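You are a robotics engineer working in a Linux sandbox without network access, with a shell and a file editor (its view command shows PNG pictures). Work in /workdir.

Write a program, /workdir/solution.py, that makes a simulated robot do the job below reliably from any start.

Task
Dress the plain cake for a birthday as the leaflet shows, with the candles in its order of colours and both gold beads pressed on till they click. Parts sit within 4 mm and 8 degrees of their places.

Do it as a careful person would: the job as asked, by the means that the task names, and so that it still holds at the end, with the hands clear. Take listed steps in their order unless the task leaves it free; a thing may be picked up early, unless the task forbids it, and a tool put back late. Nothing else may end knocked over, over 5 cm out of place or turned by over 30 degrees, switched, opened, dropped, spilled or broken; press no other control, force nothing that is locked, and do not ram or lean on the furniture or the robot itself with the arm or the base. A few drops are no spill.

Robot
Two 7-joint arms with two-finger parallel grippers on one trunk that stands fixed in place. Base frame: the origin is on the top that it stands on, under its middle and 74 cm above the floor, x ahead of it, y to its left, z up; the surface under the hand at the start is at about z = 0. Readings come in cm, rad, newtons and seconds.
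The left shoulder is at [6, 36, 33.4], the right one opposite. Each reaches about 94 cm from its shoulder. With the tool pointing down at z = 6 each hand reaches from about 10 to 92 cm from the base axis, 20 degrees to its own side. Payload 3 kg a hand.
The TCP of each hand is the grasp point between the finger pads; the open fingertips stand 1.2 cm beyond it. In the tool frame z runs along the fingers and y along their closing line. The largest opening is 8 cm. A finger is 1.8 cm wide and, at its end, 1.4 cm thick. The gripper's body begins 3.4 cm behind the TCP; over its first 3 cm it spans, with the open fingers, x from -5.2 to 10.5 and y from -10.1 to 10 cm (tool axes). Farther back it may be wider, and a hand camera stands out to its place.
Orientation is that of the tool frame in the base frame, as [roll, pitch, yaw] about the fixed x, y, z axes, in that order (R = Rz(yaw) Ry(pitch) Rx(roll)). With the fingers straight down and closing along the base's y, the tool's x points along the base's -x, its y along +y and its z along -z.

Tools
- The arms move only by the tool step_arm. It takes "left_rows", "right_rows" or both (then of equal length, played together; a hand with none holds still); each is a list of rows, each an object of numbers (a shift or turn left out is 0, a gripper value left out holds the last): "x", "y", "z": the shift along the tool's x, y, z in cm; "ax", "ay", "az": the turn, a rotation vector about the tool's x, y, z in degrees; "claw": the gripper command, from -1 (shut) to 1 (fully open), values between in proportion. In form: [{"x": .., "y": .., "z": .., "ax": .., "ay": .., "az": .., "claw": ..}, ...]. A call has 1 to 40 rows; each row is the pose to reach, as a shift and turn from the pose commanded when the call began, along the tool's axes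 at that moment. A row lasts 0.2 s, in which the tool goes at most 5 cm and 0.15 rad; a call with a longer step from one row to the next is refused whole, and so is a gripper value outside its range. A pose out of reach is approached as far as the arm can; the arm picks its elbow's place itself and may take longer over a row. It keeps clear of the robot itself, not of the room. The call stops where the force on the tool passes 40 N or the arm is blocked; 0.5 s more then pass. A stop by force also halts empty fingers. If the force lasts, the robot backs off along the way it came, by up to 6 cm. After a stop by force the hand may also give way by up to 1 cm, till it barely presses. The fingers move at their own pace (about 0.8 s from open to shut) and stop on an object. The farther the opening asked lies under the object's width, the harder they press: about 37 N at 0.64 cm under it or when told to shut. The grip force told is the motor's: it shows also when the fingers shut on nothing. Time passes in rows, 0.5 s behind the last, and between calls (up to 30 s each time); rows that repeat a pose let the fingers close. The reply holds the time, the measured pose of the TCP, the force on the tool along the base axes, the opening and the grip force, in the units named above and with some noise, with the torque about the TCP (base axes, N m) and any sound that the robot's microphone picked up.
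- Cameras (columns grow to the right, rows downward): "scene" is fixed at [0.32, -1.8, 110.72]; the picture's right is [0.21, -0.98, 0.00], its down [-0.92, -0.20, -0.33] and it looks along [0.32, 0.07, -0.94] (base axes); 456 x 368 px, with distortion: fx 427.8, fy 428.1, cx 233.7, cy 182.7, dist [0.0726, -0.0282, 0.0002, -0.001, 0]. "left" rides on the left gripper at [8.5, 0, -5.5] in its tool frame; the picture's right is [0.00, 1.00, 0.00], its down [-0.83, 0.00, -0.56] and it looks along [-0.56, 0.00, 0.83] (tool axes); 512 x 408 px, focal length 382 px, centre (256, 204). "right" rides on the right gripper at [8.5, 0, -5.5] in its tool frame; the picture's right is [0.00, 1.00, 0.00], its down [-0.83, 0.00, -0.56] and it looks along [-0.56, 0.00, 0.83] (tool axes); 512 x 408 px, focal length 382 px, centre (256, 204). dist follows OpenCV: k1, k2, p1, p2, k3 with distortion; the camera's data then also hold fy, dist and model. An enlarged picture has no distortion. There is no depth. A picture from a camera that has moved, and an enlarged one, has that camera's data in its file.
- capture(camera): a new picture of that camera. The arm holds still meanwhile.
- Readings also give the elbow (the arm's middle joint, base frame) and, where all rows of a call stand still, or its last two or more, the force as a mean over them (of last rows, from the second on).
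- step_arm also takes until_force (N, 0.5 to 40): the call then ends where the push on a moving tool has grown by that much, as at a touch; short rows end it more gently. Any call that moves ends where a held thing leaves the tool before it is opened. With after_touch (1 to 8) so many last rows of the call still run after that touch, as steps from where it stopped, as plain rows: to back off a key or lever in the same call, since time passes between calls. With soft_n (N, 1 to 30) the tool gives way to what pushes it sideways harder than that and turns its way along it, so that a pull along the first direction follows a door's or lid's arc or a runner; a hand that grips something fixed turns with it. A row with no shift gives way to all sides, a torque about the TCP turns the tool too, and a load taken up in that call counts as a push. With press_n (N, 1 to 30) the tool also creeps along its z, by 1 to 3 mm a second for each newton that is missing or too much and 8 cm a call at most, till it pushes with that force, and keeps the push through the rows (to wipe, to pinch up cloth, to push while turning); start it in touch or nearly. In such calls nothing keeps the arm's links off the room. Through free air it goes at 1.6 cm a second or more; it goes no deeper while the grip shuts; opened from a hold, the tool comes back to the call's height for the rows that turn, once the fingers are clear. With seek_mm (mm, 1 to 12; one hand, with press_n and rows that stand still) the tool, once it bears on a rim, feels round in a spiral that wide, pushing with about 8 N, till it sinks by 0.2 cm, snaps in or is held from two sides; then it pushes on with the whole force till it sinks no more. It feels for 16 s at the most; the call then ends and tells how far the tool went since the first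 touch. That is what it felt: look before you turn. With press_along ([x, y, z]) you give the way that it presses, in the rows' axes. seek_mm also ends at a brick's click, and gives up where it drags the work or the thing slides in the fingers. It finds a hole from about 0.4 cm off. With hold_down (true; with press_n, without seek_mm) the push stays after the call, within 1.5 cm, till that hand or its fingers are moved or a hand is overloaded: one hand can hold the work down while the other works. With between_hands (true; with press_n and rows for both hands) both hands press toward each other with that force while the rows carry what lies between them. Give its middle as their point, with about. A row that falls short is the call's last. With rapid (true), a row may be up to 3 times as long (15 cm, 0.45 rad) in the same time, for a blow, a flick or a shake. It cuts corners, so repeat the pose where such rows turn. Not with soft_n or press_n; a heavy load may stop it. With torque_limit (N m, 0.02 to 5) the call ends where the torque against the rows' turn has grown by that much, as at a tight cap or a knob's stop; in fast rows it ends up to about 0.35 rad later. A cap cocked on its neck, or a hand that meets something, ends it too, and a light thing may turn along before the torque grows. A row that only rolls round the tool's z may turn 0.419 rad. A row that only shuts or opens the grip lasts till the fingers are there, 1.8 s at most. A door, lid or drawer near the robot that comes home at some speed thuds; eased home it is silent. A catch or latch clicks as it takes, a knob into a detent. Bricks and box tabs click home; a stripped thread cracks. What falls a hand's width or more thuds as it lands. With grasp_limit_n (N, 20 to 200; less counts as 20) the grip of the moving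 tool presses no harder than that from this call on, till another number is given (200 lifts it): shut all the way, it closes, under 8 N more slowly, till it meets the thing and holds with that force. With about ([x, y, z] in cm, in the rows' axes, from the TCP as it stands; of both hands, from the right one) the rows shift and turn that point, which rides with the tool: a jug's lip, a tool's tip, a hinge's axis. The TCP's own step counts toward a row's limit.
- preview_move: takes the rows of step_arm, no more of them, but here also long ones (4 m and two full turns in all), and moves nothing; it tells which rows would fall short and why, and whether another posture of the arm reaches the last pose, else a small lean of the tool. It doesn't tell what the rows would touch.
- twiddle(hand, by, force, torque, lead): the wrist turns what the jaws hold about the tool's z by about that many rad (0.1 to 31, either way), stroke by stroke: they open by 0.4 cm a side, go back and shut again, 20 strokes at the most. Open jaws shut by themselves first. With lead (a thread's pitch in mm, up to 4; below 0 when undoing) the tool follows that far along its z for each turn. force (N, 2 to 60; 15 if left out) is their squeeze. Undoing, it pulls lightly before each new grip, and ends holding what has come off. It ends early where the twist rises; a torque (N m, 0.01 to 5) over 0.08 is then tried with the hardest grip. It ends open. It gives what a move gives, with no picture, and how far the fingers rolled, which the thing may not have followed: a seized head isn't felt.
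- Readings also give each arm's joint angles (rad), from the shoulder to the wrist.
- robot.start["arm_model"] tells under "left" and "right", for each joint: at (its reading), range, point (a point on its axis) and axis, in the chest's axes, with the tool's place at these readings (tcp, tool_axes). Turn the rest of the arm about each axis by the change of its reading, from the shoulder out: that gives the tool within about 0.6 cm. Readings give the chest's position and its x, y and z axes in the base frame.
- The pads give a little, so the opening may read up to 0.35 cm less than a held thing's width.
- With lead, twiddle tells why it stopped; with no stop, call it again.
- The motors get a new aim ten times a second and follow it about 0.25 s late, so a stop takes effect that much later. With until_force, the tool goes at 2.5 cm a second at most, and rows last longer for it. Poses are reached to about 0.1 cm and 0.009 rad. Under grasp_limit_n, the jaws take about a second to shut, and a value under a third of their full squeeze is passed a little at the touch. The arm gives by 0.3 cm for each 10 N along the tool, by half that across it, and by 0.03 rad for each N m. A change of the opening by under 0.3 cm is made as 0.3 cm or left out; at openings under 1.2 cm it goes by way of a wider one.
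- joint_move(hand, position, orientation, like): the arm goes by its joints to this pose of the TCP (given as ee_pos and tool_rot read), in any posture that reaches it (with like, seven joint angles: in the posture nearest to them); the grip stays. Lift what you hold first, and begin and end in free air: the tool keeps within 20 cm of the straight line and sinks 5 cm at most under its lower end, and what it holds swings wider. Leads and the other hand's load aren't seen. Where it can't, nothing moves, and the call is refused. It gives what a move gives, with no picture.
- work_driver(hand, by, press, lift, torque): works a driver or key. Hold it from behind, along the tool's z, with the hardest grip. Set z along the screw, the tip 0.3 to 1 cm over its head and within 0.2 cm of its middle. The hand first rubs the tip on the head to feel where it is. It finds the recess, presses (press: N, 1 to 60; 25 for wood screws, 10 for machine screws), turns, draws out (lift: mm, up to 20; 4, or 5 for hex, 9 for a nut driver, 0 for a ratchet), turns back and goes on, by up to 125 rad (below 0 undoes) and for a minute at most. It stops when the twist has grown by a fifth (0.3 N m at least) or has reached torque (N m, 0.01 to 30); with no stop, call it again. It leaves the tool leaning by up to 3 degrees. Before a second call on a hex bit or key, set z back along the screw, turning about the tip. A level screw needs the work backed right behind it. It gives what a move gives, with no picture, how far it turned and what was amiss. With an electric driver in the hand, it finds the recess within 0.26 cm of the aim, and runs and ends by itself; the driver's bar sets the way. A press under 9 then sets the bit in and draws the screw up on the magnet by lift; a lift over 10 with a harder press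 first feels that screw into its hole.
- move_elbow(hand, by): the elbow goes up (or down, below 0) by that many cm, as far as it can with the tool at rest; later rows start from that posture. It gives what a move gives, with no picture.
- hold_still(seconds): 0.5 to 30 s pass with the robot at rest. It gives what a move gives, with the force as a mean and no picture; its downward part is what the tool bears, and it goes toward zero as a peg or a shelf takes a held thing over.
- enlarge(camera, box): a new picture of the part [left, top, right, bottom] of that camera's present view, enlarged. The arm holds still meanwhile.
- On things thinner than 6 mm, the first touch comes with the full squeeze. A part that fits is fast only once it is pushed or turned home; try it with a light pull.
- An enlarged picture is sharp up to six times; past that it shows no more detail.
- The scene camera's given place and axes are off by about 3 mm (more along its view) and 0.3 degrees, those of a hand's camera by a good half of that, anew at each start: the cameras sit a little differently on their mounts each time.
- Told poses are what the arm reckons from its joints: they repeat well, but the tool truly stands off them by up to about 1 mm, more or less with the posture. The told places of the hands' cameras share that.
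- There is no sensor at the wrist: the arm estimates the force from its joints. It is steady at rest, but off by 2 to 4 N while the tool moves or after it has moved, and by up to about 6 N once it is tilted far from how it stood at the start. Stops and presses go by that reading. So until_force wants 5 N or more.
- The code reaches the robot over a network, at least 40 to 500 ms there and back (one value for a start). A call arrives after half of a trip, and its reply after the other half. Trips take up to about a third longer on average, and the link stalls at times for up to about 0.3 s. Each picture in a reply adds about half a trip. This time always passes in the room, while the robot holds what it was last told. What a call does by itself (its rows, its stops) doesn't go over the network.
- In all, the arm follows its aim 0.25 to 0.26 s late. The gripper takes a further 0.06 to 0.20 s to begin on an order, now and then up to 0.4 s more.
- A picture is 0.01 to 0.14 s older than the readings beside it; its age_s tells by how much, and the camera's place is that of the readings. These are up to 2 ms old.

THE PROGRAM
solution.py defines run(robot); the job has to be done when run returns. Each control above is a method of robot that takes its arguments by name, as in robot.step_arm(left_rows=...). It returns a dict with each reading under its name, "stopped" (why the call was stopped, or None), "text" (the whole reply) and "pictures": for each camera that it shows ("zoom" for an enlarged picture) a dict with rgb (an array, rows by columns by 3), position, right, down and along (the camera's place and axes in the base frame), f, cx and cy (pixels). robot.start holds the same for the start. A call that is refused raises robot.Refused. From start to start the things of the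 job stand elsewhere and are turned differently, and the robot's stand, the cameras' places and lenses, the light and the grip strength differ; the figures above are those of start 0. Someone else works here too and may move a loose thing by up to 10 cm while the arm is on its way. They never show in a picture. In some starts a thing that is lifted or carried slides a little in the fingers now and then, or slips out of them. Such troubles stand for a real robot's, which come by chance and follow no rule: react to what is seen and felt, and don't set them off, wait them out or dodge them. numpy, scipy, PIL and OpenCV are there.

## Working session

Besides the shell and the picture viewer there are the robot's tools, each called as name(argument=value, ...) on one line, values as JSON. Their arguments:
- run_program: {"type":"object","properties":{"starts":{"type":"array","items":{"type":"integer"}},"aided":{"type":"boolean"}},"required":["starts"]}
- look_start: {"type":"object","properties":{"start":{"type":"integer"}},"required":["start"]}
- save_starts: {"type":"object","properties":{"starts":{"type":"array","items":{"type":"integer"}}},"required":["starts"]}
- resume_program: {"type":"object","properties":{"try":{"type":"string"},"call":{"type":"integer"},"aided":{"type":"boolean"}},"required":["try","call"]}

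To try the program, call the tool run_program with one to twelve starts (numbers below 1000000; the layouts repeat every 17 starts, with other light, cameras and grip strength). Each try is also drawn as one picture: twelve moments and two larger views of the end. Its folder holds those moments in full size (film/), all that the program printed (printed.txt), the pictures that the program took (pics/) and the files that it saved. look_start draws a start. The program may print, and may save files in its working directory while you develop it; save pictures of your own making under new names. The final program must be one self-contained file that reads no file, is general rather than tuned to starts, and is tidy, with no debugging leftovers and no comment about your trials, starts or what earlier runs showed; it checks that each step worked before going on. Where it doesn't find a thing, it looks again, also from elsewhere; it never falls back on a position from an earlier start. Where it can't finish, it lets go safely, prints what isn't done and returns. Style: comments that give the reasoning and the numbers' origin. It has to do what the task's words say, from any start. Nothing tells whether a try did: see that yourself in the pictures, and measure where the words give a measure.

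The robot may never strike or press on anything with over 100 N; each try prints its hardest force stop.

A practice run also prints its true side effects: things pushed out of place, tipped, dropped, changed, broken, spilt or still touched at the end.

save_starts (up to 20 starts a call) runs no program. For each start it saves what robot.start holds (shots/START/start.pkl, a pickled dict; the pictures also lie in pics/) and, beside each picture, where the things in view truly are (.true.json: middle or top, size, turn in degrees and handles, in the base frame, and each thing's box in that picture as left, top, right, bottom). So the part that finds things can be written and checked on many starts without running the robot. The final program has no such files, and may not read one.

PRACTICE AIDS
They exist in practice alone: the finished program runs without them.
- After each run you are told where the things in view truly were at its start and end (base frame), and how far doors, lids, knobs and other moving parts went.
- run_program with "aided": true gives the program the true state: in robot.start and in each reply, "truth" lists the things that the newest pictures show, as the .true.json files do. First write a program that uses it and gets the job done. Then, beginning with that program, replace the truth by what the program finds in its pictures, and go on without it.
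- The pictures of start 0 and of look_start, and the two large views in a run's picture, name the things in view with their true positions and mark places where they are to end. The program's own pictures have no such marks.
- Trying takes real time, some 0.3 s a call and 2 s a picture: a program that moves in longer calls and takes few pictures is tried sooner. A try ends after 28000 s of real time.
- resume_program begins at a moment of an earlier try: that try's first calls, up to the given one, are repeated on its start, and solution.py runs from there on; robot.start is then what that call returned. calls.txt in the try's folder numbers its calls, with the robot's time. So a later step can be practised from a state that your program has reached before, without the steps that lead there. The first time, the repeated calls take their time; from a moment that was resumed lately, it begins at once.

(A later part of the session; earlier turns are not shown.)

```bash
cd /workdir && cat src/p5_arm.py src/p6_scene.py
```

```text
# ---------------------------------------------------------------- one arm

# Edges of the fully open finger on the +y side that its camera sees, in the tool frame.
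FINGER_EDGES = [np.array(chain) for chain in (
    [(0.73, 5.48, 1.05), (0.73, 5.01, 1.05), (0.58, 4, 1.14), (0.26, 4, 1.16)],
    [(-0.2, 4, 1.16), (-0.52, 4.01, 1.16), (-0.72, 4, 1.05), (-0.87, 4, 0.82), (-0.89, 4, 0.5)],
    [(-0.88, 4, 0.05), (-0.88, 4.01, -0.59)],
    [(0.87, 4.94, 0.81), (0.88, 4.94, -0.57)],
    [(0.88, 5.42, 0.78), (0.87, 5.44, -0.34)])]
FINGERS = Shape((0, 0, 0), 0.06, 0.08, chains=FINGER_EDGES + [chain * (1, -1, 1) for chain in FINGER_EDGES])


class Arm:
    """One arm with its gripper and camera."""

    def __init__(self, robot, side):
        self.robot, self.side = robot, side
        self.part = self.grip = self.held = None     # what it carries, how, and its estimate in the tool frame
        self.setbacks = 0                            # steps that have failed in this grip
        self.clicks = 0                              # how many have been heard during its calls
        self.mount, self.finger_views = MOUNT, []
        self.read(robot.start)
        self.plain = self.view_of(robot.start['pictures'][side])
        self.calibrate(self.plain)

    def read(self, reply):
        def reading(name):
            return np.array(reply[f'{self.side}_{name}'], float)
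        self.tool = pose(reading('ee_pos'), Rotation.from_euler('xyz', reading('tool_rot')).as_matrix())
        self.joints, self.force, self.opening = reading('joint angles'), reading('wrist_force'), reading('gripper_width')
        return reply

    def call(self, control, **arguments):
        try:
            reply = control(**arguments)
        except self.robot.Refused as refusal:
            raise Refusal(f'the {self.side} arm refused: {refusal}') from refusal
        self.clicks += bool(re.search(r'heard.*(snap|click)', reply['text']))
        return self.read(reply)

    def rest(self):
        return self.call(self.robot.hold_still, seconds=0.5)

    def swing(self, joints):
        """To these joint angles, through free air. A way that is refused as a whole is tried in halves."""
        tool = forward(self.side, joints)[0]
        try:
            reply = self.call(self.robot.joint_move, hand=self.side, like=joints.tolist(), position=tool[:3, 3].tolist(),
                              orientation=Rotation.from_matrix(tool[:3, :3]).as_euler('xyz').tolist())
        except Refusal as refusal:
            if np.abs(joints - self.joints).max() < 0.4:
                refusal.joints = joints
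                raise
            self.swing((self.joints + joints) / 2)
            return self.swing(joints)
        if reply['stopped']:
            raise Trouble(f'the {self.side} arm was stopped on its way')

    def glide(self, target, step=2.0, guard=None):
        """Straight to a pose, step cm a row, stopping at guard N. Returns the reply.

        The rows count from the commanded pose but are worked out from the measured one, so the arm's lag cancels.
        """
        change = inverse(self.tool) @ target
        move = np.concatenate([change[:3, 3], Rotation.from_matrix(change[:3, :3]).as_rotvec() / DEG])
        count = int(np.clip(np.ceil(max(norm(move[:3]) / step, norm(move[3:]) / 4)), 1, 39))
        rows = [dict(zip(('x', 'y', 'z', 'ax', 'ay', 'az'), (move * min(i / count, 1)).tolist()))
                for i in range(1, count + 2)]
        limit = {'until_force': guard} if guard else {}
        return self.call(self.robot.step_arm, **{f'{self.side}_rows': rows}, **limit)

    def reach(self, target, step=2.0, guard=10):
        """The same, where nothing should be in the way."""
        reply = self.glide(target, step, guard)
        if reply['stopped'] or norm(self.tool[:3, 3] - target[:3, 3]) > 0.3:
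            raise Trouble(f'the {self.side} hand fell short')

    def rise(self, height):
        self.glide(shifted(self.tool, EZ * height), 1.0)

    def withdraw(self, stance):
        """Back to free air by the planned way, from wherever on that way the hand is."""
        below = stance.tool[2, 3] + stance.rise - self.tool[2, 3]
        if below > 0:
            self.rise(below)
        self.glide(shifted(self.tool, stance.away * max(1 + min(below, 0) / (stance.away[2] + 1e-9), 0)))

    def open_to(self, opening):
        if abs(opening - self.opening) > 0.15:
            self.call(self.robot.step_arm, **{f'{self.side}_rows': [{'claw': float(opening) / 4 - 1}] * 2})

    def shut_on(self, part, grip):
        """Shuts the fingers and tells by their opening whether they hold the part as planned."""
        self.call(self.robot.step_arm, **{f'{self.side}_rows': [{'claw': -1.0}] * 3}, grasp_limit_n=part.kind.squeeze)
        if grip.rough:
            grip = grip._replace(held=part.kind.centred(grip.held), width=max(self.opening, 0.5))
        # The pads give, so the opening may read up to 0.35 cm less than the part's width.
        if not -min(0.35, grip.width / 2) < self.opening - grip.width < 0.25:
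            raise Trouble(f'the fingers did not close on the {part.kind.name} as planned')
        # The pads leave it free only to shift between them and to turn about their closing line.
        self.part, self.grip, self.setbacks = part, grip, 0
        self.held = Estimate.about(part.kind.shape, grip.held, (0.06, 0.02, 0.06), np.array([0.5, 3, 0.5]) * DEG,
                                   pivot=EZ * 0.3)

    def let_go(self, opening):
        """Opens the fingers and returns the part, placed where it was."""
        part, self.part = self.part, None
        part.estimate = self.held.moved(self.tool)
        self.open_to(opening)
        return part

    def has_lost(self):
        return self.part is not None and self.opening < self.grip.width / 2

    def load_balls(self):
        return moved_balls(self.held.T, self.part.kind.balls) if self.part else np.zeros((0, 4))

    def body(self):
        """The arm as something in the other arm's way."""
        balls = np.vstack([forward(self.side, self.joints)[1], moved_balls(self.tool, self.load_balls())])
        return hand_world(self.tool, self.opening) + World(balls=balls)

    def screen(self):
        return Shape((0, 0, -5), 1, 1, [Block(*box) for box in hand_boxes(self.opening)[:8]]), self.tool

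    def view_of(self, picture):
        axes = Rotation.from_matrix(np.column_stack([picture[k] for k in ('right', 'down', 'along')])).as_matrix()
        # The camera's told place is a steadier reading of the tool's than ee_pos.
        self.tool = pose(picture['position'], axes) @ inverse(MOUNT)
        return View(picture['rgb'], self.tool @ self.mount, picture['f'], (picture['cx'] - 0.5, picture['cy'] - 0.5),
                    [self.screen()])

    def outlook(self):
        """The camera as it stands now, for working out what it would show."""
        return View(self.plain.rgb, self.tool @ self.mount, self.plain.f, self.plain.middle)

    def picture(self, points=None, margin=0.0):
        """A new view; enlarged round the points, with that margin in cm, where this gains detail."""
        if points is not None:
            plain = self.outlook()
            pixels, border = plain.project(points), margin * plain.pixels_per_cm(np.mean(points, 0))
            low, high = (np.clip(p, 0, plain.size) for p in (pixels.min(0) - border, pixels.max(0) + border))
            size = plain.size * max(((high - low) / plain.size).max(), 1 / 5)
            if size[0] < 0.8 * plain.size[0]:
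                low = np.clip((low + high - size) / 2, 0, plain.size - size)
                box = np.round([*low, *(low + size)]).astype(int).tolist()
                return self.view_of(self.robot.enlarge(camera=self.side, box=box)['pictures']['zoom'])
        return self.view_of(self.robot.capture(camera=self.side)['pictures'][self.side])

    def calibrate(self, view):
        """Finds how the camera sits on its mount from the open fingers in this and earlier plain views."""
        if self.opening < 7.9 or len(self.finger_views) >= 4:
            return
        own = View(view.rgb, MOUNT, view.f, view.middle)
        # The camera may sit 6 mm off its told place, more than the edges are apart, so many guesses are tried.
        guesses = [Estimate.about(FINGERS, pose((x, 0, z)), 0.15, 0.25 * DEG)
                   for x, z in itertools.product(np.linspace(-0.6, 0.6, 5), repeat=2)]
        fit = max(best_fits(guesses, own, len(guesses)), key=lambda fit: fit.support)
        # Laid on the wrong edges, the model gets a support of about a half.
        if fit.support > 0.64:
            self.finger_views.append(own)
            self.mount = inverse(Estimate.about(FINGERS, fit.T, 0.15, 0.25 * DEG).fitted(self.finger_views).T) @ MOUNT


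# ---------------------------------------------------------------- the scene

# The robot's two pedestals and shoulders, the scene camera's mast, and the wall behind the table.
FIXTURES = World(
    [Prism(pose((6, y, 0)), *box) for y in (36, -36) for box in (
        ((-16, -9.8, 0), (1, 9.8, 3)), ((-16, -7.4, 0), (7.4, 7.4, 10), 7.4), ((-6, -6, 0), (6, 6, 26), 6))]
    + [Prism(np.eye(4), *box) for box in (((-5.5, -5.5, 0), (5.5, 5.5, 9), 5.5), ((-11, -3, 7), (8.4, 3, 11.5)),
                                          ((-3, -3, 0), (3, 3, 115), 3), ((76, -150, 0), (90, 150, 150)))],
    [(6, y, z, r) for y in (36, -36) for z, r in ((26, 8), (33.4, 10))])


def tints(rgb):
    logs = np.log(np.asarray(rgb, np.float32) + 6)
    return logs[..., :2] - logs[..., 1:]


def tint_at(view, points):
    """The median colour at those of the points that the view shows."""
    pixels = view.project(points)
    column, row = np.round(pixels[view.shows(pixels)]).astype(int).T
    return np.median(tints(view.rgb[row, column]), 0) if len(row) else np.array(TINTS['wood'])


def nearest_colour(tint, colours):
    return min(colours, key=lambda colour: norm(tint - TINTS[colour]))


def colour_mask(view, colour):
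    """Pixels whose colour lies within 30 degrees of the named one's hue and is not washed out."""
    tint = tints(cv2.GaussianBlur(view.rgb, (0, 0), 0.8))
    along = tint @ unit(TINTS[colour])
    return (along > 0.14) & (along > np.cos(30 * DEG) * norm(tint, axis=2))


def patches(view, colour, height, gap):
    """The rectangles round large patches of a colour at a height, bridging gaps of so many cm: (pose, half sizes)."""
    mask = cv2.morphologyEx(colour_mask(view, colour).astype(np.uint8), cv2.MORPH_OPEN, np.ones((2, 2), np.uint8))
    count, labels = cv2.connectedComponents(cv2.dilate(mask, None, iterations=int(gap * view.f / view.eye[2] / 2)))
    found = []
    for label in range(1, count):
        points = view.on_level(np.argwhere((labels == label) & (mask > 0))[:, ::-1], height)
        middle, size, angle = cv2.minAreaRect(points[:, :2].astype(np.float32))
        if max(size) > 12 and len(points) > 300:
            found.append((pose((*middle, 0), turn_z(angle * DEG)), np.array(size) / 2))
    return sorted(found, key=lambda patch: -patch[1].prod())


def rosette_ring(view):
    """Where a ring of pink as wide as the cake's rim shows best."""
    cell = 0.25
    x, y = np.meshgrid(*(np.arange(-40, 40, cell) + view.eye[i] for i in (0, 1)))
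    pixels = view.project(np.stack([x, y, np.full_like(x, 8.0)], -1)).astype(np.float32)
    tint = tints(view.rgb)
    pink = cv2.remap(np.clip(tint[..., 0] - tint[..., 1], 0, 0.3), pixels, None, cv2.INTER_LINEAR)
    off_ring = np.abs(np.hypot(*np.mgrid[-44:45, -44:45]) * cell - RIM_RADIUS)
    ring, beside = off_ring < 0.4, (off_ring > 0.9) & (off_ring < 1.5)
    score = cv2.filter2D(pink, -1, ring / ring.sum() - beside / beside.sum())
    best = np.unravel_index(np.argmax(score), score.shape)
    return np.array([x[best], y[best], 0])


def standing_out(view, colour, scale):
    """How much more each place has of a colour than its surroundings; scale is in pixels per cm."""
    near, around = cv2.GaussianBlur(view.rgb, (0, 0), 0.2 * scale), cv2.medianBlur(view.rgb, 2 * int(3 * scale) + 1)
    if colour == 'white':
        # On wood and on the boards alike, white shows in whichever channel the ground lacks most.
        gain = np.log((near.min(2) + 6.0) / (around.min(2) + 6.0))
        return np.minimum(gain, 3 * (norm(tints(around), axis=2) - norm(tints(near), axis=2)) + 0.1)
    near, around, hue = tints(near), tints(around), unit(TINTS[colour])
    return np.minimum((near - around) @ hue, 2 * near @ hue - norm(near, axis=2))


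def uprightness(view, banner):
    """How much better the banner's words match their pattern the right way up than upside down, from -1 to 1."""
    def strokes(ink):
        return unit(ink - cv2.blur(ink[None], (9, 1))[0])

    side = np.sign(apply(inverse(banner.T), view.eye)[1])
    x, z = np.meshgrid(np.linspace(-4.8, 4.8, len(BANNER_INK)), np.linspace(0.9, 2.1, 13))
    seen = []
    for shift in np.linspace(-0.2, 0.2, 9):
        points = apply(banner.T, np.stack([shift - side * x, 0 * x + side * 0.15, z], -1))
        green = cv2.remap(view.rgb[..., 1].astype(float), view.project(points).astype(np.float32), None, cv2.INTER_LINEAR)
        seen.append(strokes(green.mean(0)))
    return (seen @ strokes(BANNER_INK)).max() - (seen @ strokes(BANNER_INK[::-1])).max()


# How far a thing that is nudged over a surface may shift and turn.
NUDGED = (0.3, 0.3, 0.03), np.array([1.5, 1.5, 4]) * DEG


class Thing:
    """Something whose pose is followed from picture to picture. sway tells about which axes it can turn."""

    def __init__(self, estimate, sway=np.ones(3)):
        self.estimate, self.sway, self.eye = estimate, sway, np.zeros(3)

    def follow(self, view, screens, stray=None):
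        """Updates the pose from a new view and tells whether the thing is there.

        The arm's own error changes with its posture, by up to a millimetre, so a view from elsewhere loosens what is
        known. stray holds the (shift, tilt) sigmas of a second guess, for a thing that has been nudged.
        """
        drift = 0.01 + 0.06 * min(norm(view.eye - self.eye) / 20, 1)
        guesses = [self.estimate.loosened(drift, drift * 3 * DEG * self.sway).favoured(0.5)]
        guesses += [self.estimate.loosened(stray[0], stray[1] * self.sway).favoured(0)] if stray else []
        fit = best_fits(guesses, view, 2, screens)[0]
        if fit.support < 0.4:
            return False
        self.estimate, self.eye = fit, view.eye
        return True


class Part(Thing):
    def __init__(self, kind, colour, estimate, racked=False):
        super().__init__(estimate)
        self.kind, self.colour, self.racked = kind, colour, racked
        self.place, self.failures, self.clicked = None, 0, False
        self.origin, self.crowded = estimate.T, True     # where it was picked up, and whether that was a tight spot

    def balls(self):
        return moved_balls(self.estimate.T, self.kind.balls)


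class Scene:
    """What is known of the things on the table. A part that is being carried is not among them."""

    def __init__(self):
        self.cake = self.leaflet = self.tray = None
        self.boards, self.parts, self.barred = {}, [], []

    def world(self, without=None):
        prisms, balls = [], [part.balls() for part in self.parts if part is not without]
        if self.tray is not None:
            prisms += [Prism(self.tray, (*-TRAY_HALF + inset, 0), (*TRAY_HALF - inset, top), 1.2)
                       for inset, top in ((0, TRAY_TOP), (1, TOWEL_TOP))]
        if self.leaflet:
            prisms.append(Prism(self.leaflet.T, (-21.5, -1, -16), (21.5, 30.7, 0.3)))
        else:
            prisms.append(Prism(np.eye(4), (30, -70, 0), (76, 70, 27)))
        if self.cake:
            foot = pose(self.cake.estimate.centre * (1, 1, 0))
            prisms += [Prism(foot, (-r, -r, 0), (r, r, top), r) for r, top in ((9.4, CAKE_TOP), (11.8, 0.5))]
            balls.append(moved_balls(foot, ROSETTES))
        for board, T in self.boards.items():
            prisms += [Prism(T, *box) for box in [board.PLATE] + board.racks]
            balls.append(moved_balls(T, board.pegs))
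        return FIXTURES + World(prisms, np.vstack(balls + [np.zeros((0, 4))]), self.barred)

    def screens(self, without=None):
        out = [(part.kind.shape, part.estimate.T) for part in self.parts if part is not without]
        out += [(board.shape, T) for board, T in self.boards.items()]
        out += [(TRAY, self.tray)] if self.tray is not None else []
        return out + ([(CAKE_BULK, self.cake.estimate.T)] if self.cake else [])

    def is_taken(self, centre, without=None):
        return any(norm(part.estimate.centre - centre) < 1 for part in self.parts if part is not without)

    def surface(self, place):
        """The point of the topmost surface at this x and y."""
        probe = place * (1, 1, 0) + np.outer(np.arange(0.05, 30, 0.1), EZ)
        return probe[np.argmax(self.world().room_to_prisms(probe, 1) > 0)] - 0.05 * EZ

    def settled(self, estimate, kind):
        """A loose part's estimate, told that its lowest point lies on what is under it. That fixes its distance."""
        skin = apply(estimate.T, kind.skin)
        floor = np.zeros(len(skin))
        for prism in self.world().prisms:
            # Only tops that are level and surely under the point count: their edges are known to 3 mm.
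            over = skin * (1, 1, 0) + EZ * prism.high[2] + 0.3 * np.array([EX, -EX, EY, -EY])[:, None]
            under = (prism.distance(over.reshape(-1, 3)) < 0.01).reshape(4, -1).all(0)
            floor = np.where(under & (prism.high[2] < skin[:, 2] + 0.5), np.maximum(floor, prism.high[2]), floor)
        lowest = np.argmin(skin[:, 2] - floor)
        if abs(skin[lowest, 2] - floor[lowest]) > 0.45:
            return estimate
        return estimate.with_point_at(skin[lowest], floor[lowest], 0.04)

    def grounded(self, part):
        """A part's pose, raised if the pictures put it a little into what it lies on."""
        T, world = part.estimate.T, self.world(without=part)
        lifts = np.arange(0, 0.5, 0.02)
        clear = world.room_to_prisms(apply(T, part.kind.skin) + lifts[:, None, None] * EZ, 1).min(1) > 0
        return T if part.racked else shifted(T, EZ * max(lifts[np.argmax(clear)] - 0.02, 0))

    def fit_cake(self, view, middle):
        """Lays the pattern of holes over the cake at every turn. What is on the cake has moved with it."""
        seated = [part for part in self.parts if part.place]
        shape = cake_top([Lathe(solid.profile, solid.at + apply(inverse(self.cake.estimate.T), part.estimate.T[:3, 3]))
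                          for part in seated for solid in part.kind.shape.solids[:2]])
        guesses = [Estimate.about(shape, pose(middle, turn_z(yaw)), (0.25, 0.25, 0.1), (0.002, 0.002, 3 * DEG))
                   for yaw in np.arange(0, 360, 4) * DEG]
        fit = best_fits(guesses, view, 6)[0]
        if fit.support > 0.34:
            for part in seated:
                part.estimate = part.estimate.moved(fit.T @ inverse(self.cake.estimate.T)).loosened(0.1)
            self.cake = Thing(Estimate(cake_top(), fit.T, fit.spread), sway=EZ)
        return fit.support > 0.34

    def fit_board(self, view, T):
        """Finds which board a patch is and how it is turned. Returns that board, or None."""
        fits = []
        for board, quarter in itertools.product(BOARDS, range(4)):
            guess = Estimate.about(board.shape, T @ pose(rotation=turn_z(quarter * np.pi / 2)), (0.4, 0.4, 0.05),
                                   (0.001, 0.001, 2 * DEG))
            fits.append((best_fits([guess], view, 1)[0], board))
        fit, board = max(fits, key=lambda entry: entry[0].evidence)
        if fit.support < 0.45:
            return None
        self.boards[board] = fit.T
        return board

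    def take_stock(self, view, board):
        """Notes what stands in a board's rack."""
        fit = Estimate.about(board.shape, self.boards[board], (0.15, 0.15, 0.05), (0.001, 0.001, DEG)).fitted([view])
        self.boards[board] = fit.T
        self.parts = [part for part in self.parts if not (part.racked and part.kind is board.kind)]
        for slot in apply(fit.T, board.slots):
            guess = Estimate.about(board.kind.shape, pose(slot), (0.1, 0.1, 0.05), (DEG, DEG, 0), pivot=slot + EZ)
            found = best_fits([guess], view, 1, self.screens())[0]
            tint = tint_at(view, apply(found.T, np.outer(np.linspace(4, 6, 9), EZ)))
            if found.support > 0.4 and nearest_colour(tint, TINTS) != 'teal':
                self.parts.append(Part(board.kind, nearest_colour(tint, board.kind.colours), found, racked=True))

    def fit_tray(self, view, T):
        guesses = [Estimate.about(TRAY, T @ pose(rotation=turn_z(yaw)), (0.3, 0.3, 0.05), (0.001, 0.001, 2 * DEG))
                   for yaw in (0, np.pi / 2)]
        self.tray = best_fits(guesses, view, 2)[0].T

    def spots(self, view, colour, cake_weight):
        """Places that stand out in a colour and are not accounted for, the likeliest first."""
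        scale = view.f / view.eye[2]
        score = standing_out(view, colour, scale).astype(np.float32)
        rows, columns = np.mgrid[:score.shape[0]:4, :score.shape[1]:4]
        ground = view.on_level(np.stack([columns, rows], -1).reshape(-1, 2), 2)
        covered = view.screens[0][0].hides(view.screens[0][1], ground, view.eye)
        covered = cv2.dilate(covered.reshape(rows.shape).astype(np.uint8), None, iterations=3).ravel() > 0
        tall = World([prism for prism in self.world().prisms if prism.high[2] > 3.5 and prism.half[2] != CAKE_TOP / 2])
        for share in np.linspace(0, 0.5, 12):
            covered |= tall.room_to_prisms(ground + share * (view.eye - ground), 1) < 0.5
        weight = np.where(covered, 0, 1.0)
        if self.cake:
            # The cake and its foil are full of gleams and pink, so they come last.
            for height in (0, 4, 8):
                level = view.eye + (ground - view.eye) * (view.eye[2] - height) / (view.eye[2] - 2)
                on_cake = norm((level - self.cake.estimate.centre)[:, :2], axis=1) < (9.6 if height else 12)
                weight[on_cake] = np.minimum(weight[on_cake], cake_weight)
        score *= cv2.resize(weight.reshape(rows.shape), score.shape[::-1], interpolation=cv2.INTER_NEAREST)
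        while True:
            for ball in np.vstack([part.balls() for part in self.parts] + [np.zeros((0, 4))]):
                middle = np.round(view.project(ball[:3])).astype(int).tolist()
                cv2.circle(score, middle, int((ball[3] + 0.35) * view.pixels_per_cm(ball[:3])) + 1, 0, -1)
            peak = np.unravel_index(np.argmax(score), score.shape)
            if score[peak] < 0.07:
                return
            labels = cv2.connectedComponents(cv2.dilate((score > 0.4 * score[peak]).astype(np.uint8), None))[1]
            patch = labels == labels[peak]
            middle = np.array(cv2.minAreaRect(np.argwhere(patch)[:, ::-1].astype(np.float32))[0])
            score[cv2.dilate(patch.astype(np.uint8), None, iterations=2) > 0] = 0
            for height in (CAKE_TOP, 3.2, 0.8, 0):
                place = self.surface(view.on_level(middle, height + 1.3))
                if place[2] > height - 0.1:
                    yield place
                    break

    def identify(self, view, kind, place, part=None):
        """The poses in which a loose part near this place may lie, each unlike the others, the likeliest first."""
        def guess(T, tilt, shift):
            sway = np.array([1, 1, 0]) * (10 if tilt in kind.leans or kind is HOLDER else 3) + EZ * 8
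            # An upright bead shows no hole, so it has fewer edges to speak for it.
            favour = 0.7 if kind is BEAD and tilt == 0 else 0
            return Estimate.about(kind.shape, T, (shift, shift, 0.35), sway * DEG).favoured(favour)

        guesses, screens = [], self.screens(part)
        for tilt, showy in itertools.product(kind.rests + kind.leans, kind.showy):
            count = np.clip(9 * kind.shape.reach * (np.sin(tilt * DEG) if kind.round else 1), 1, 60)
            for azimuth in np.linspace(0, 2 * np.pi, int(round(max(count, 18 * np.sin(tilt * DEG)))), endpoint=False):
                T = kind.resting(place, azimuth, tilt * DEG)
                guesses.append(guess(shifted(T, -T[:3, :3] @ showy * (1, 1, 0)), tilt, 0.5))
        fits = best_fits(guesses, view, 14, screens)
        # With place and heading now known closely, each rest gets another chance, as does the pose known before.
        place, heading = self.surface(fits[0].centre), kind.heading(fits[0].T)
        guesses = [guess(kind.resting(place, heading + turned, tilt * DEG), tilt, 0.2)
                   for tilt in kind.rests for turned in (0, np.pi)]
        guesses += [part.estimate.loosened(0.2, 3 * DEG).favoured(0)] if part else []
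        rivals = []
        for fit in sorted(fits + best_fits(guesses, view, 6, screens), key=lambda fit: -fit.evidence):
            if all(angle_between(fit.T[:3, 2], rival.T[:3, 2]) > 15 * DEG for rival in rivals):
                rivals.append(fit)
        return rivals[:5]
```

```bash
cd /workdir && cat src/p7_plan.py
```

```text
# ---------------------------------------------------------------- planning

# Where an idle hand waits: high on its own side, clear of the boards and of the other arm.
PARKED = {side: pose((30, 1.45 * at[1], 40), tool_rotation(0.3 * np.sign(at[1]), -20 * DEG))
          for side, at in SHOULDER.items()}
AIR = 2.5       # the room that a hand needs where a move by the joints begins or ends


def cheapest(costs, count=None):
    """The indices of the finite costs, the lowest first."""
    return zip(*np.unravel_index(np.argsort(costs, None)[:np.isfinite(costs).sum()][:count], costs.shape))


def best_posture(side, tool, world, room):
    """The cheapest posture for a tool pose in which the arm keeps that much room, or None."""
    q, cost = postures(side, tool, 150)
    q = q[np.argsort(cost)[:np.isfinite(cost).sum()]][::2]
    q = q[world.allows(side, q)]
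    if len(q):
        rooms = world.ball_room(forward(side, q)[1], room + 2)
        for wanted in (room + 2, room):
            if rooms.max() >= wanted - 0.01:
                return q[np.argmax(rooms >= wanted - 0.01)]
    return None


def followed(side, tools, joints):
    """The posture in which an arm ends that goes through these nearby tool poses, or None if it has to jump."""
    for tool in tools[np.linspace(0, len(tools) - 1, 4).astype(int)[1:]]:
        before, joints = joints, posture_near(side, tool, joints)
        if joints is None or np.abs(joints - before).max() > 0.3:
            return None
    return joints


def body_at(side, joints, opening):
    tool, balls = forward(side, joints)
    return hand_world(tool, opening) + World(balls=balls)


@functools.cache
def parked_joints(side):
    return best_posture(side, PARKED[side], FIXTURES, 1)


@functools.cache
def parked_body(side):
    return body_at(side, parked_joints(side), 8)


class Router:
    """Finds joint angles to pass through on the way to a goal, by growing a tree of free moves from each end."""
    chance = np.random.default_rng(0)

    def __init__(self, arm, goal, world):
        self.arm, self.world, self.ends = arm, world, np.array([arm.joints, goal])
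        self.bar_radii = np.minimum(0.7 * world.off_barred(arm.side, self.ends).min(0), 0.6)
        self.end_places, self.end_rooms = self.rooms(self.ends)

    def rooms(self, joints):
        tools, balls = forward(self.arm.side, joints)
        balls = np.concatenate([balls, moved_balls(tools, self.arm.load_balls())], 1)
        room = np.minimum(self.world.hand_room(tools, self.arm.opening, 4).min(0), self.world.ball_room(balls, 4))
        barred = (self.world.off_barred(self.arm.side, joints) < self.bar_radii).any(1)
        return tools[:, :3, 3], np.where(barred, -1, room)

    def reached(self, a, b, wanted):
        """The posture farthest along from a to b that one joint move gets to with the wanted room, or None."""
        steps = along_line(a, b, 0.05)
        places, room = self.rooms(steps)
        # Near both ends of the whole way it is enough to keep most of the room that is there.
        least = (np.minimum(0.6 * self.end_rooms, self.end_rooms - 0.1)
                 + 0.15 * norm(places[:, None] - self.end_places, axis=2)).min(1)
        count = np.argmin(np.append(room >= np.minimum(least, wanted), False))
        while count > 5 or count == len(steps):
            # joint_move takes no way that strays 20 cm from the straight line or sinks 5 cm under its lower end.
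            way = places[:count]
            if (norm(way - np.linspace(way[0], way[-1], count), axis=1).max() < 17
                    and way[:, 2].min() > way[[0, -1], 2].min() - 4):
                return steps[count - 1]
            count = count * 2 // 3
        return None

    def aims(self, count):
        """Postures to grow toward: the other end, both ends raised, the parked one, then any near the straight way."""
        side = self.arm.side
        yield self.ends[1]
        for height in (12, 24):
            for end in self.ends[::-1]:
                raised = posture_near(side, shifted(forward(side, end)[0], EZ * height), end)
                yield parked_joints(side) if raised is None or np.abs(raised - end).max() > 1 else raised
        yield from [parked_joints(side)] * 2
        share = np.clip(self.chance.uniform(-0.3, 1.3, (4 * count, 1)), 0, 1)
        q = self.ends[0] + share * np.diff(self.ends, axis=0) + self.chance.normal(0, 0.5, (4 * count, 7))
        q = np.clip(q, LOWEST + 0.15, HIGHEST - 0.15)
        yield from q[self.rooms(q)[1] > 3.9][:count]

    def stops(self):
        for wanted, count in ((3.5, 40), (2, 150)):
            trees = [[[end]] for end in self.ends]      # each entry is a way from that end

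            def grown(tree, toward):
                way = min(tree, key=lambda way: norm(way[-1] - toward))
                joints = self.reached(way[-1], toward, wanted)
                if joints is not None:
                    tree.append(way + [joints])
                return joints

            for i, toward in enumerate(self.aims(count)):
                new = grown(trees[i % 2], toward)
                if new is not None and np.array_equal(grown(trees[1 - i % 2], new), new):
                    return self.shortened(trees[0][-1] + trees[1][-1][-2::-1], wanted)
        raise Trouble(f'the {self.arm.side} arm has no free way')

    def shortened(self, way, wanted):
        if len(way) == 1:
            return []
        i = next((i for i in range(len(way) - 1, 1, -1)
                  if np.array_equal(self.reached(way[0], way[i], wanted), way[i])), 1)
        return [way[i]] + self.shortened(way[i:], wanted)


def viewpoint(arms, world, target, distance, slants, facing=None):
    """The arm and its joint angles for a clear look at a target from about that far and slant (degrees off upright).

    facing is the azimuth, seen from the target, that the camera should best be at.
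    """
    yaw, slant, far = (a.ravel() for a in np.meshgrid(np.arange(0, 360, 15) * DEG, np.array(slants) * DEG,
                                                      distance + np.array([0, 6, 14])))
    tools = pose(rotation=tool_rotation(yaw, slant - CAMERA_LEAN))
    tools = shifted(tools, target - apply(tools @ MOUNT, EZ * far[:, None, None])[:, 0])
    common = 0.1 * (far - distance) + 2 * np.abs(slant - slants[0] * DEG)
    common += np.where(world.hand_room(tools, 8, 4).min(0) > 3, 0, np.inf)
    if facing is not None:
        common += 1 + np.cos(yaw - facing)
    costs = np.array([common + posture_costs(arm.side, tools) + 0.2 * angle_between(tools[:, :3, 1], arm.tool[:3, 1])
                      + 0.02 * norm(target - SHOULDER[arm.side]) for arm in arms])
    for a, i in cheapest(costs):
        both = world + parked_body(OTHER[arms[a].side])
        # An overview is worth having even if something stands in its middle.
        clear = distance > 40 or both.in_sight(apply(tools[i], MOUNT[:3, 3]), target, 4)
        if clear and both.hand_room(tools[i][None], 8, 4).min() > 3:
            joints = best_posture(arms[a].side, tools[i], both, 2)
            if joints is not None:
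                return arms[a], joints
    raise Trouble('no place to look from')


def aim(tool, kind, T, held):
    """The tool pose nearest to this one in which a part, held so, is at pose T but for its spin."""
    M = T[:3, :3].T @ tool[:3, :3] @ held[:3, :3]
    spin = np.arctan2(M[1, 0] - M[0, 1], M[0, 0] + M[1, 1])
    return T @ pose(rotation=turn_z(spin if kind.round else np.pi * round(spin / np.pi))) @ inverse(held)


class Stance(NamedTuple):
    """Where a hand takes or leaves a part. It comes from a posture in free air, and straight down the last bit."""
    tool: np.ndarray
    rise: float             # the height of that last bit
    away: np.ndarray        # the shift from its top to free air
    joints: np.ndarray


class Stances:
    """The tool poses for a part: a row for each grip (or each pose of the part) and a column for each spin.

    Costs are worked out for all at once from the hand's room and the arm's posture. The whole arm and the way up
    are checked only for a pose that is about to be chosen.
    """

    def __init__(self, world, kind, T, grips, rise, shunned=(), rows=True):
        self.world, self.kind, self.rise = world, kind, rise
        spins = kind.spins[:1] if np.all(grips.rough) else kind.spins
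        self.tools = (T[..., None, :, :] @ spins @ inverse(grips.held)[..., None, :, :]).reshape(-1, len(spins), 4, 4)
        self.held = np.broadcast_to(grips.held, (len(self.tools), 4, 4))
        self.openings, self.widths = (np.broadcast_to(a, len(self.tools)) for a in (grips.opening, grips.width))
        room = np.zeros((2, *self.tools.shape[:2]))
        free = np.broadcast_to(np.reshape(rows, (-1, 1)), room.shape[1:])
        room[:, free] = world.hand_room(self.tools[free], self.openings[np.nonzero(free)[0]], 2)
        free = room.min(0) > 0.12
        self.costs = {side: np.full(free.shape, np.inf) for side in SHOULDER}
        for side, costs in self.costs.items() if free.any() else ():
            costs[free] = (0.12 / room[0, free] + 0.4 / room[1, free] + posture_costs(side, self.tools[free])
                           + 0.02 * norm(self.tools[free][:, :3, 3] - SHOULDER[side], axis=1))
        # What has gone wrong before is tried again only for want of anything else.
        for side, tool in shunned:
            self.costs[side] += 2 * (norm(self.tools[..., :3, :] - tool[:3], axis=-2) < (0.4, 0.4, 0.4, 2)).all(-1)

    def best(self, side, row=None):
        """The cheapest stance that stands the full check, in one row or in all; or None."""
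        costs = self.costs[side] if row is None else self.costs[side][row:row + 1]
        for _ in range(40):
            i, spin = np.unravel_index(np.argmin(costs), costs.shape)
            if np.isinf(costs[i, spin]):
                break
            stance = self.checked(side, i + (row or 0), spin)
            if stance:
                return stance
            # Poses turned much the same way are likely to fail as well, so others are tried before them.
            tools = self.tools if row is None else self.tools[row:row + 1]
            costs += 0.3 * (norm(tools[..., :3, :3] - tools[i, spin, :3, :3], axis=(-2, -1)) < 0.3)
            costs[i, spin] = np.inf
        costs[:] = np.inf
        return None

    def checked(self, side, row, spin):
        tool, opening = self.tools[row, spin], self.openings[row]
        world = self.world + parked_body(OTHER[side])
        shutting = np.linspace(opening, self.widths[row], 5)
        if self.world.hand_room(np.array([tool] * len(shutting)), shutting, 1).min() < 0.03:
            return None
        low = best_posture(side, tool, world, 0.5)
        if low is None:
            return None
        skin = apply(tool @ self.held[row], self.kind.skin)
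        heights = np.concatenate([np.arange(0, 5, 0.5), np.arange(5, 20)])
        beyond = np.maximum(heights - self.rise, 0)
        # Close to its shoulder the arm cannot fold any further, and has to rise outward.
        for slope in (0, 1):
            away = np.outer(beyond, EZ + slope * unit((tool[:3, 3] - SHOULDER[side]) * (1, 1, 0)))
            tools = pose(away + np.outer(heights - beyond, EZ)) @ tool
            balls = moved_balls(tools @ self.held[row], self.kind.balls)
            room, load_room = world.hand_room(tools, opening, 3).min(0), world.ball_room(balls, 3)
            own_room = room_to_hand(apply(inverse(tools), skin), opening).min(1)
            top = np.argmax((np.min([room, load_room, own_room], 0) > AIR) & (heights >= max(5, self.rise)))
            if not top or min(room[:top].min(), own_room[:top].min()) < 0.1:
                continue
            if slope and load_room[:top][beyond[:top] > 0].min(initial=1) < 0.3:
                continue
            joints = followed(side, tools[:top + 1], low)
            if joints is not None and world.allows(side, joints) and world.ball_room(forward(side, joints)[1], 3) > 1.5:
                return Stance(tool, self.rise, away[top], joints)
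        return None


def sight_costs(kind, held):
    """How ill the hand's camera would see a part, held so, meet its place; inf if that is out of the picture."""
    costs = np.zeros(len(held))
    feet = np.array([(0, 0, 0)] if kind.round else [(-6, 0, 0), (6, 0, 0)])
    for below in (0.3, 4):
        seen = apply(inverse(MOUNT) @ held, feet - EZ * below)
        costs[(np.abs(seen[..., :2]) > 0.97 * HALF_VIEW * seen[..., 2:]).any((1, 2))] = np.inf
    # Holes are best seen from some 40 degrees off upright; a pole's top shows from any side.
    slant = angle_between(apply(inverse(held), MOUNT[:3, 3]) - feet.mean(0), EZ)
    if kind is not BEAD:
        costs[(slant < 17 * DEG) | (slant > 72 * DEG)] = np.inf
    return costs + 0.8 * np.abs(slant - 38 * DEG) + 0.5 * angle_between(held[:, :3, 2], -EZ)


def elbow_room(world, places):
    """How far places are from all that stands higher than a board, up to the 12 cm that a hand can use."""
    points = places * (1, 1, 0) + EZ * 2
    rooms = [prism.distance(points) for prism in world.prisms if prism.high[2] > 1]
    rooms += [norm(points - ball[:3], axis=1) - ball[3] for ball in world.balls]
    return np.min(rooms, 0, initial=12)


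def for_leaving(grips):
    """To let go, the fingers need to open only a little."""
    return grips._replace(opening=np.where(grips.rough, grips.opening, grips.width + 0.7))


class Meeting(NamedTuple):
    """A hand-over: both arms' postures, with the taker BACK cm short of the part, and its grip."""
    giver: np.ndarray
    taker: np.ndarray
    grip: Grip


BACK = 7


class Planner:
    """Finds how a part gets to its goal: straight from hand to place, by way of the other hand, or laid down anew."""
    # What the last two ways cost on top of a grip; a plain placing costs about 3.
    DETOURS = (7, 12)

    def __init__(self, scene, part, goal, shunned):
        self.scene, self.part, self.kind, self.goal, self.shunned = scene, part, part.kind, goal, shunned
        self.world = scene.world(without=part)

    def at_goal(self, grips, rows=True):
        return Stances(self.world, self.kind, self.goal, for_leaving(grips), self.kind.entry + 2, self.shunned, rows)

    def picking(self):
        """The arm, grip and stance to pick the part up with, such that it can go on from there."""
        grips, T = self.kind.grips, self.scene.grounded(self.part)
        picks = Stances(self.world, self.kind, self.kind.squared(T), grips, 3.5 if self.part.racked else 1.5,
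                        self.shunned)
        sight = sight_costs(self.kind, grips.held)
        usable = np.isfinite(sight + np.minimum(*picks.costs.values()).min(1))
        places = self.at_goal(grips, usable)
        sides, ways = list(SHOULDER), (self.placing, self.handing_over, self.laying_down)
        onward = np.array([[places.costs[side].min(1) + sight, *np.outer(self.DETOURS, np.ones(len(sight)))]
                           for side in sides])
        while True:
            picking = np.array([picks.costs[side].min(1) + grips.cost for side in sides])
            totals = picking[:, None] + onward
            s, way, g = np.unravel_index(np.argmin(totals), totals.shape)
            if np.isinf(totals[s, way, g]):
                return None
            stance = picks.best(sides[s], g)
            if stance and picks.costs[sides[s]][g].min() + grips.cost[g] <= picking[s, g]:
                if ways[way](sides[s], grips.at(g)):
                    return sides[s], grips.at(g), stance
                onward[s, way, g] = np.inf

    def rough_picking(self):
        """The same for a part that no proper grip can take where it is. It is only carried into the open."""
        T = self.scene.grounded(self.part)
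        for count in () if self.part.racked else (6000, 40000):
            grips = self.kind.rough_grips(T, count)
            picks = Stances(self.world, self.kind, T, grips, 1.5, self.shunned)
            costs = np.array([picks.costs[side][:, 0] + grips.cost for side in SHOULDER])
            for s, g in cheapest(costs, 150):
                side, grip = list(SHOULDER)[s], grips.at(g)
                shut = grip._replace(held=self.kind.centred(grip.held))
                # Off the middle, the part is pushed there by one finger, so its way must be level and free.
                pushed = apply(picks.tools[g, 0] @ np.linspace(grip.held, shut.held, 4), self.kind.skin)
                if self.world.room(pushed + EZ * 0.15, 1).min() > 0 and (stance := picks.best(side, g)):
                    if self.laying_down(side, shut):
                        return side, grip, stance
        return None

    def placing(self, side, grip):
        if grip.rough or np.isinf(sight_costs(self.kind, grip.held[None])[0]):
            return None
        return self.at_goal(grip).best(side)

    def takes(self):
        """The grips from above that a taker may use, and their stances at the goal."""
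        grips = self.kind.grips
        grips = grips._replace(cost=grips.cost + sight_costs(self.kind, grips.held))
        grips = grips.at(np.isfinite(grips.cost) & (grips.held[:, 2, 2] < -0.85))
        return grips, self.at_goal(grips)

    def handing_over(self, side, grip):
        if len(self.kind.stretches) < 2 or grip.rough:
            return None
        (takes, places), taker = self.takes, OTHER[side]
        costs = takes.cost + places.costs[taker].min(1)
        rows = np.argsort(costs)[:min(40, np.isfinite(costs).sum())]
        # The giver's hand is thought of as high above the table, so that only the hands are in each other's way.
        giver = pose(EZ * 100)
        tools = giver @ grip.held @ self.kind.spins[::3 if self.kind.round else 1] @ inverse(takes.held[rows])[:, None]
        hand = hand_world(giver, grip.width) + hand_world(giver, grip.opening)
        room = hand.hand_room(tools.reshape(-1, 4, 4), takes.opening[rows].repeat(tools.shape[1]), 2)
        room = room.reshape(2, *tools.shape[:2])
        totals = np.where(room.min(0) > 0.2, costs[rows, None] + 0.2 / (room[0] + 0.01) + 1 / (room[1] + 0.01), np.inf)
        for i, spin in cheapest(totals, 30):
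            tool, take = tools[i, spin], takes.at(rows[i])
            # The taker comes along its own z and the giver leaves along its own.
            steps = pose(np.outer((0.7, 1.5, 3, 5, BACK), EZ))
            passing = np.concatenate([tool @ inverse(steps), steps @ tool])
            if (hand.hand_room(passing, take.opening, 1).min() > 0.2 and places.best(taker, rows[i])
                    and hand.in_sight(apply(tool, MOUNT[:3, 3]), tool[:3, 3], 2)):
                joints = self.meeting(side, inverse(giver) @ tool)
                if joints:
                    return Meeting(*joints, take)
        return None

    def meeting(self, side, between):
        """Postures, in the free space over the table's middle, in which the two hands stand so to each other."""
        turns = Rotation.random(150, random_state=0).as_matrix()
        gives = np.concatenate([pose(place, turns) for place in ((36, 0, 42), (44, 0, 50))])
        takes, back = gives @ between, pose(np.linspace(0 * EZ, -EZ * BACK, 4))
        # Each hand should come from its own side, so that the arms don't cross.
        crossing = np.sign(SHOULDER[side][1]) * (gives[:, 1, 2] - takes[:, 1, 2])
        costs = posture_costs(side, gives) + posture_costs(OTHER[side], takes) + 2 * crossing
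        for i, in cheapest(costs, 15):
            giver = best_posture(side, gives[i], self.world, 4)
            if giver is None or self.world.hand_room(np.array([gives[i], takes[i]]), 8, 5).min() < 4:
                continue
            taker = best_posture(OTHER[side], takes[i], self.world + body_at(side, giver, 4), 2.5)
            if taker is None or World(balls=forward(side, giver)[1]).hand_room(takes[i][None], 4, 2).min() < 1:
                continue
            backed = {s: followed(s, tool @ back, q)
                      for s, tool, q in ((side, gives[i], giver), (OTHER[side], takes[i], taker))}
            if all(q is not None and self.world.allows(s, q) and self.world.ball_room(forward(s, q)[1], 4) > 3
                   for s, q in backed.items()):
                return giver, backed[OTHER[side]]
        return None

    def open_places(self):
        """Level places on the table or a board with the most room round them, well apart."""
        # They keep off the table's ends, and off the shoulders, where the arms are cramped.
        grid = np.array([(x, y, 0) for x in range(19, 52, 3) for y in range(-45, 46, 3)], float)
        grid = grid[np.hypot(grid[:, 0] - 6, np.abs(grid[:, 1]) - 36) > 21]
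        grid[:, 2] = np.where(self.world.room_to_prisms(grid + EZ * 0.4, 1) > 0, 0, 0.8)
        round_it = np.array([direction(a, np.pi / 2) for a in np.arange(12) * np.pi / 6]) * (self.kind.shape.reach + 1)
        level = np.abs(self.world.room_to_prisms(grid[:, None] + round_it + EZ * 0.3, 1) - 0.3).max(1) < 0.1
        room = level * elbow_room(self.world, grid)
        places = []
        while len(places) < 5 and room.max() > self.kind.shape.reach + 2:
            places.append(grid[np.argmax(room)])
            room[norm(grid - places[-1], axis=1) < 12] = 0
        return places

    def laying_down(self, side, grip, anyhow=False):
        """A stance to lay the part down at an open place, in a handier rest than it had or out of a tight spot."""
        tilt = angle_between(self.part.origin[:3, 2], EZ) / DEG
        rank = np.argmin(np.abs(np.array(self.kind.rests) - tilt))
        rests = [self.kind.resting(np.zeros(3), 0, rest * DEG)
                 for rest in self.kind.rests[:None if anyhow else rank + self.part.crowded]]
        # Out of a rough grip it is put down just as it lay.
        as_it_lay = self.kind.standing_on(np.zeros(3), self.part.origin[:3, :3])
        for rest in [as_it_lay] if grip.rough else rests + [as_it_lay] * anyhow:
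            turned = pose(EZ * 0.1, turn_z(np.arange(12) * np.pi / 6)) @ rest
            alone = Stances(World(), self.kind, shifted(turned[::4], EX * 40), grip, 1.5)
            for place in self.open_places if np.isfinite(np.minimum(*alone.costs.values())).any() else ():
                poses = shifted(turned, place)
                stance = Stances(self.world, self.kind, poses, for_leaving(grip), 1.5, self.shunned).best(side)
                if stance:
                    return stance
        return None
```

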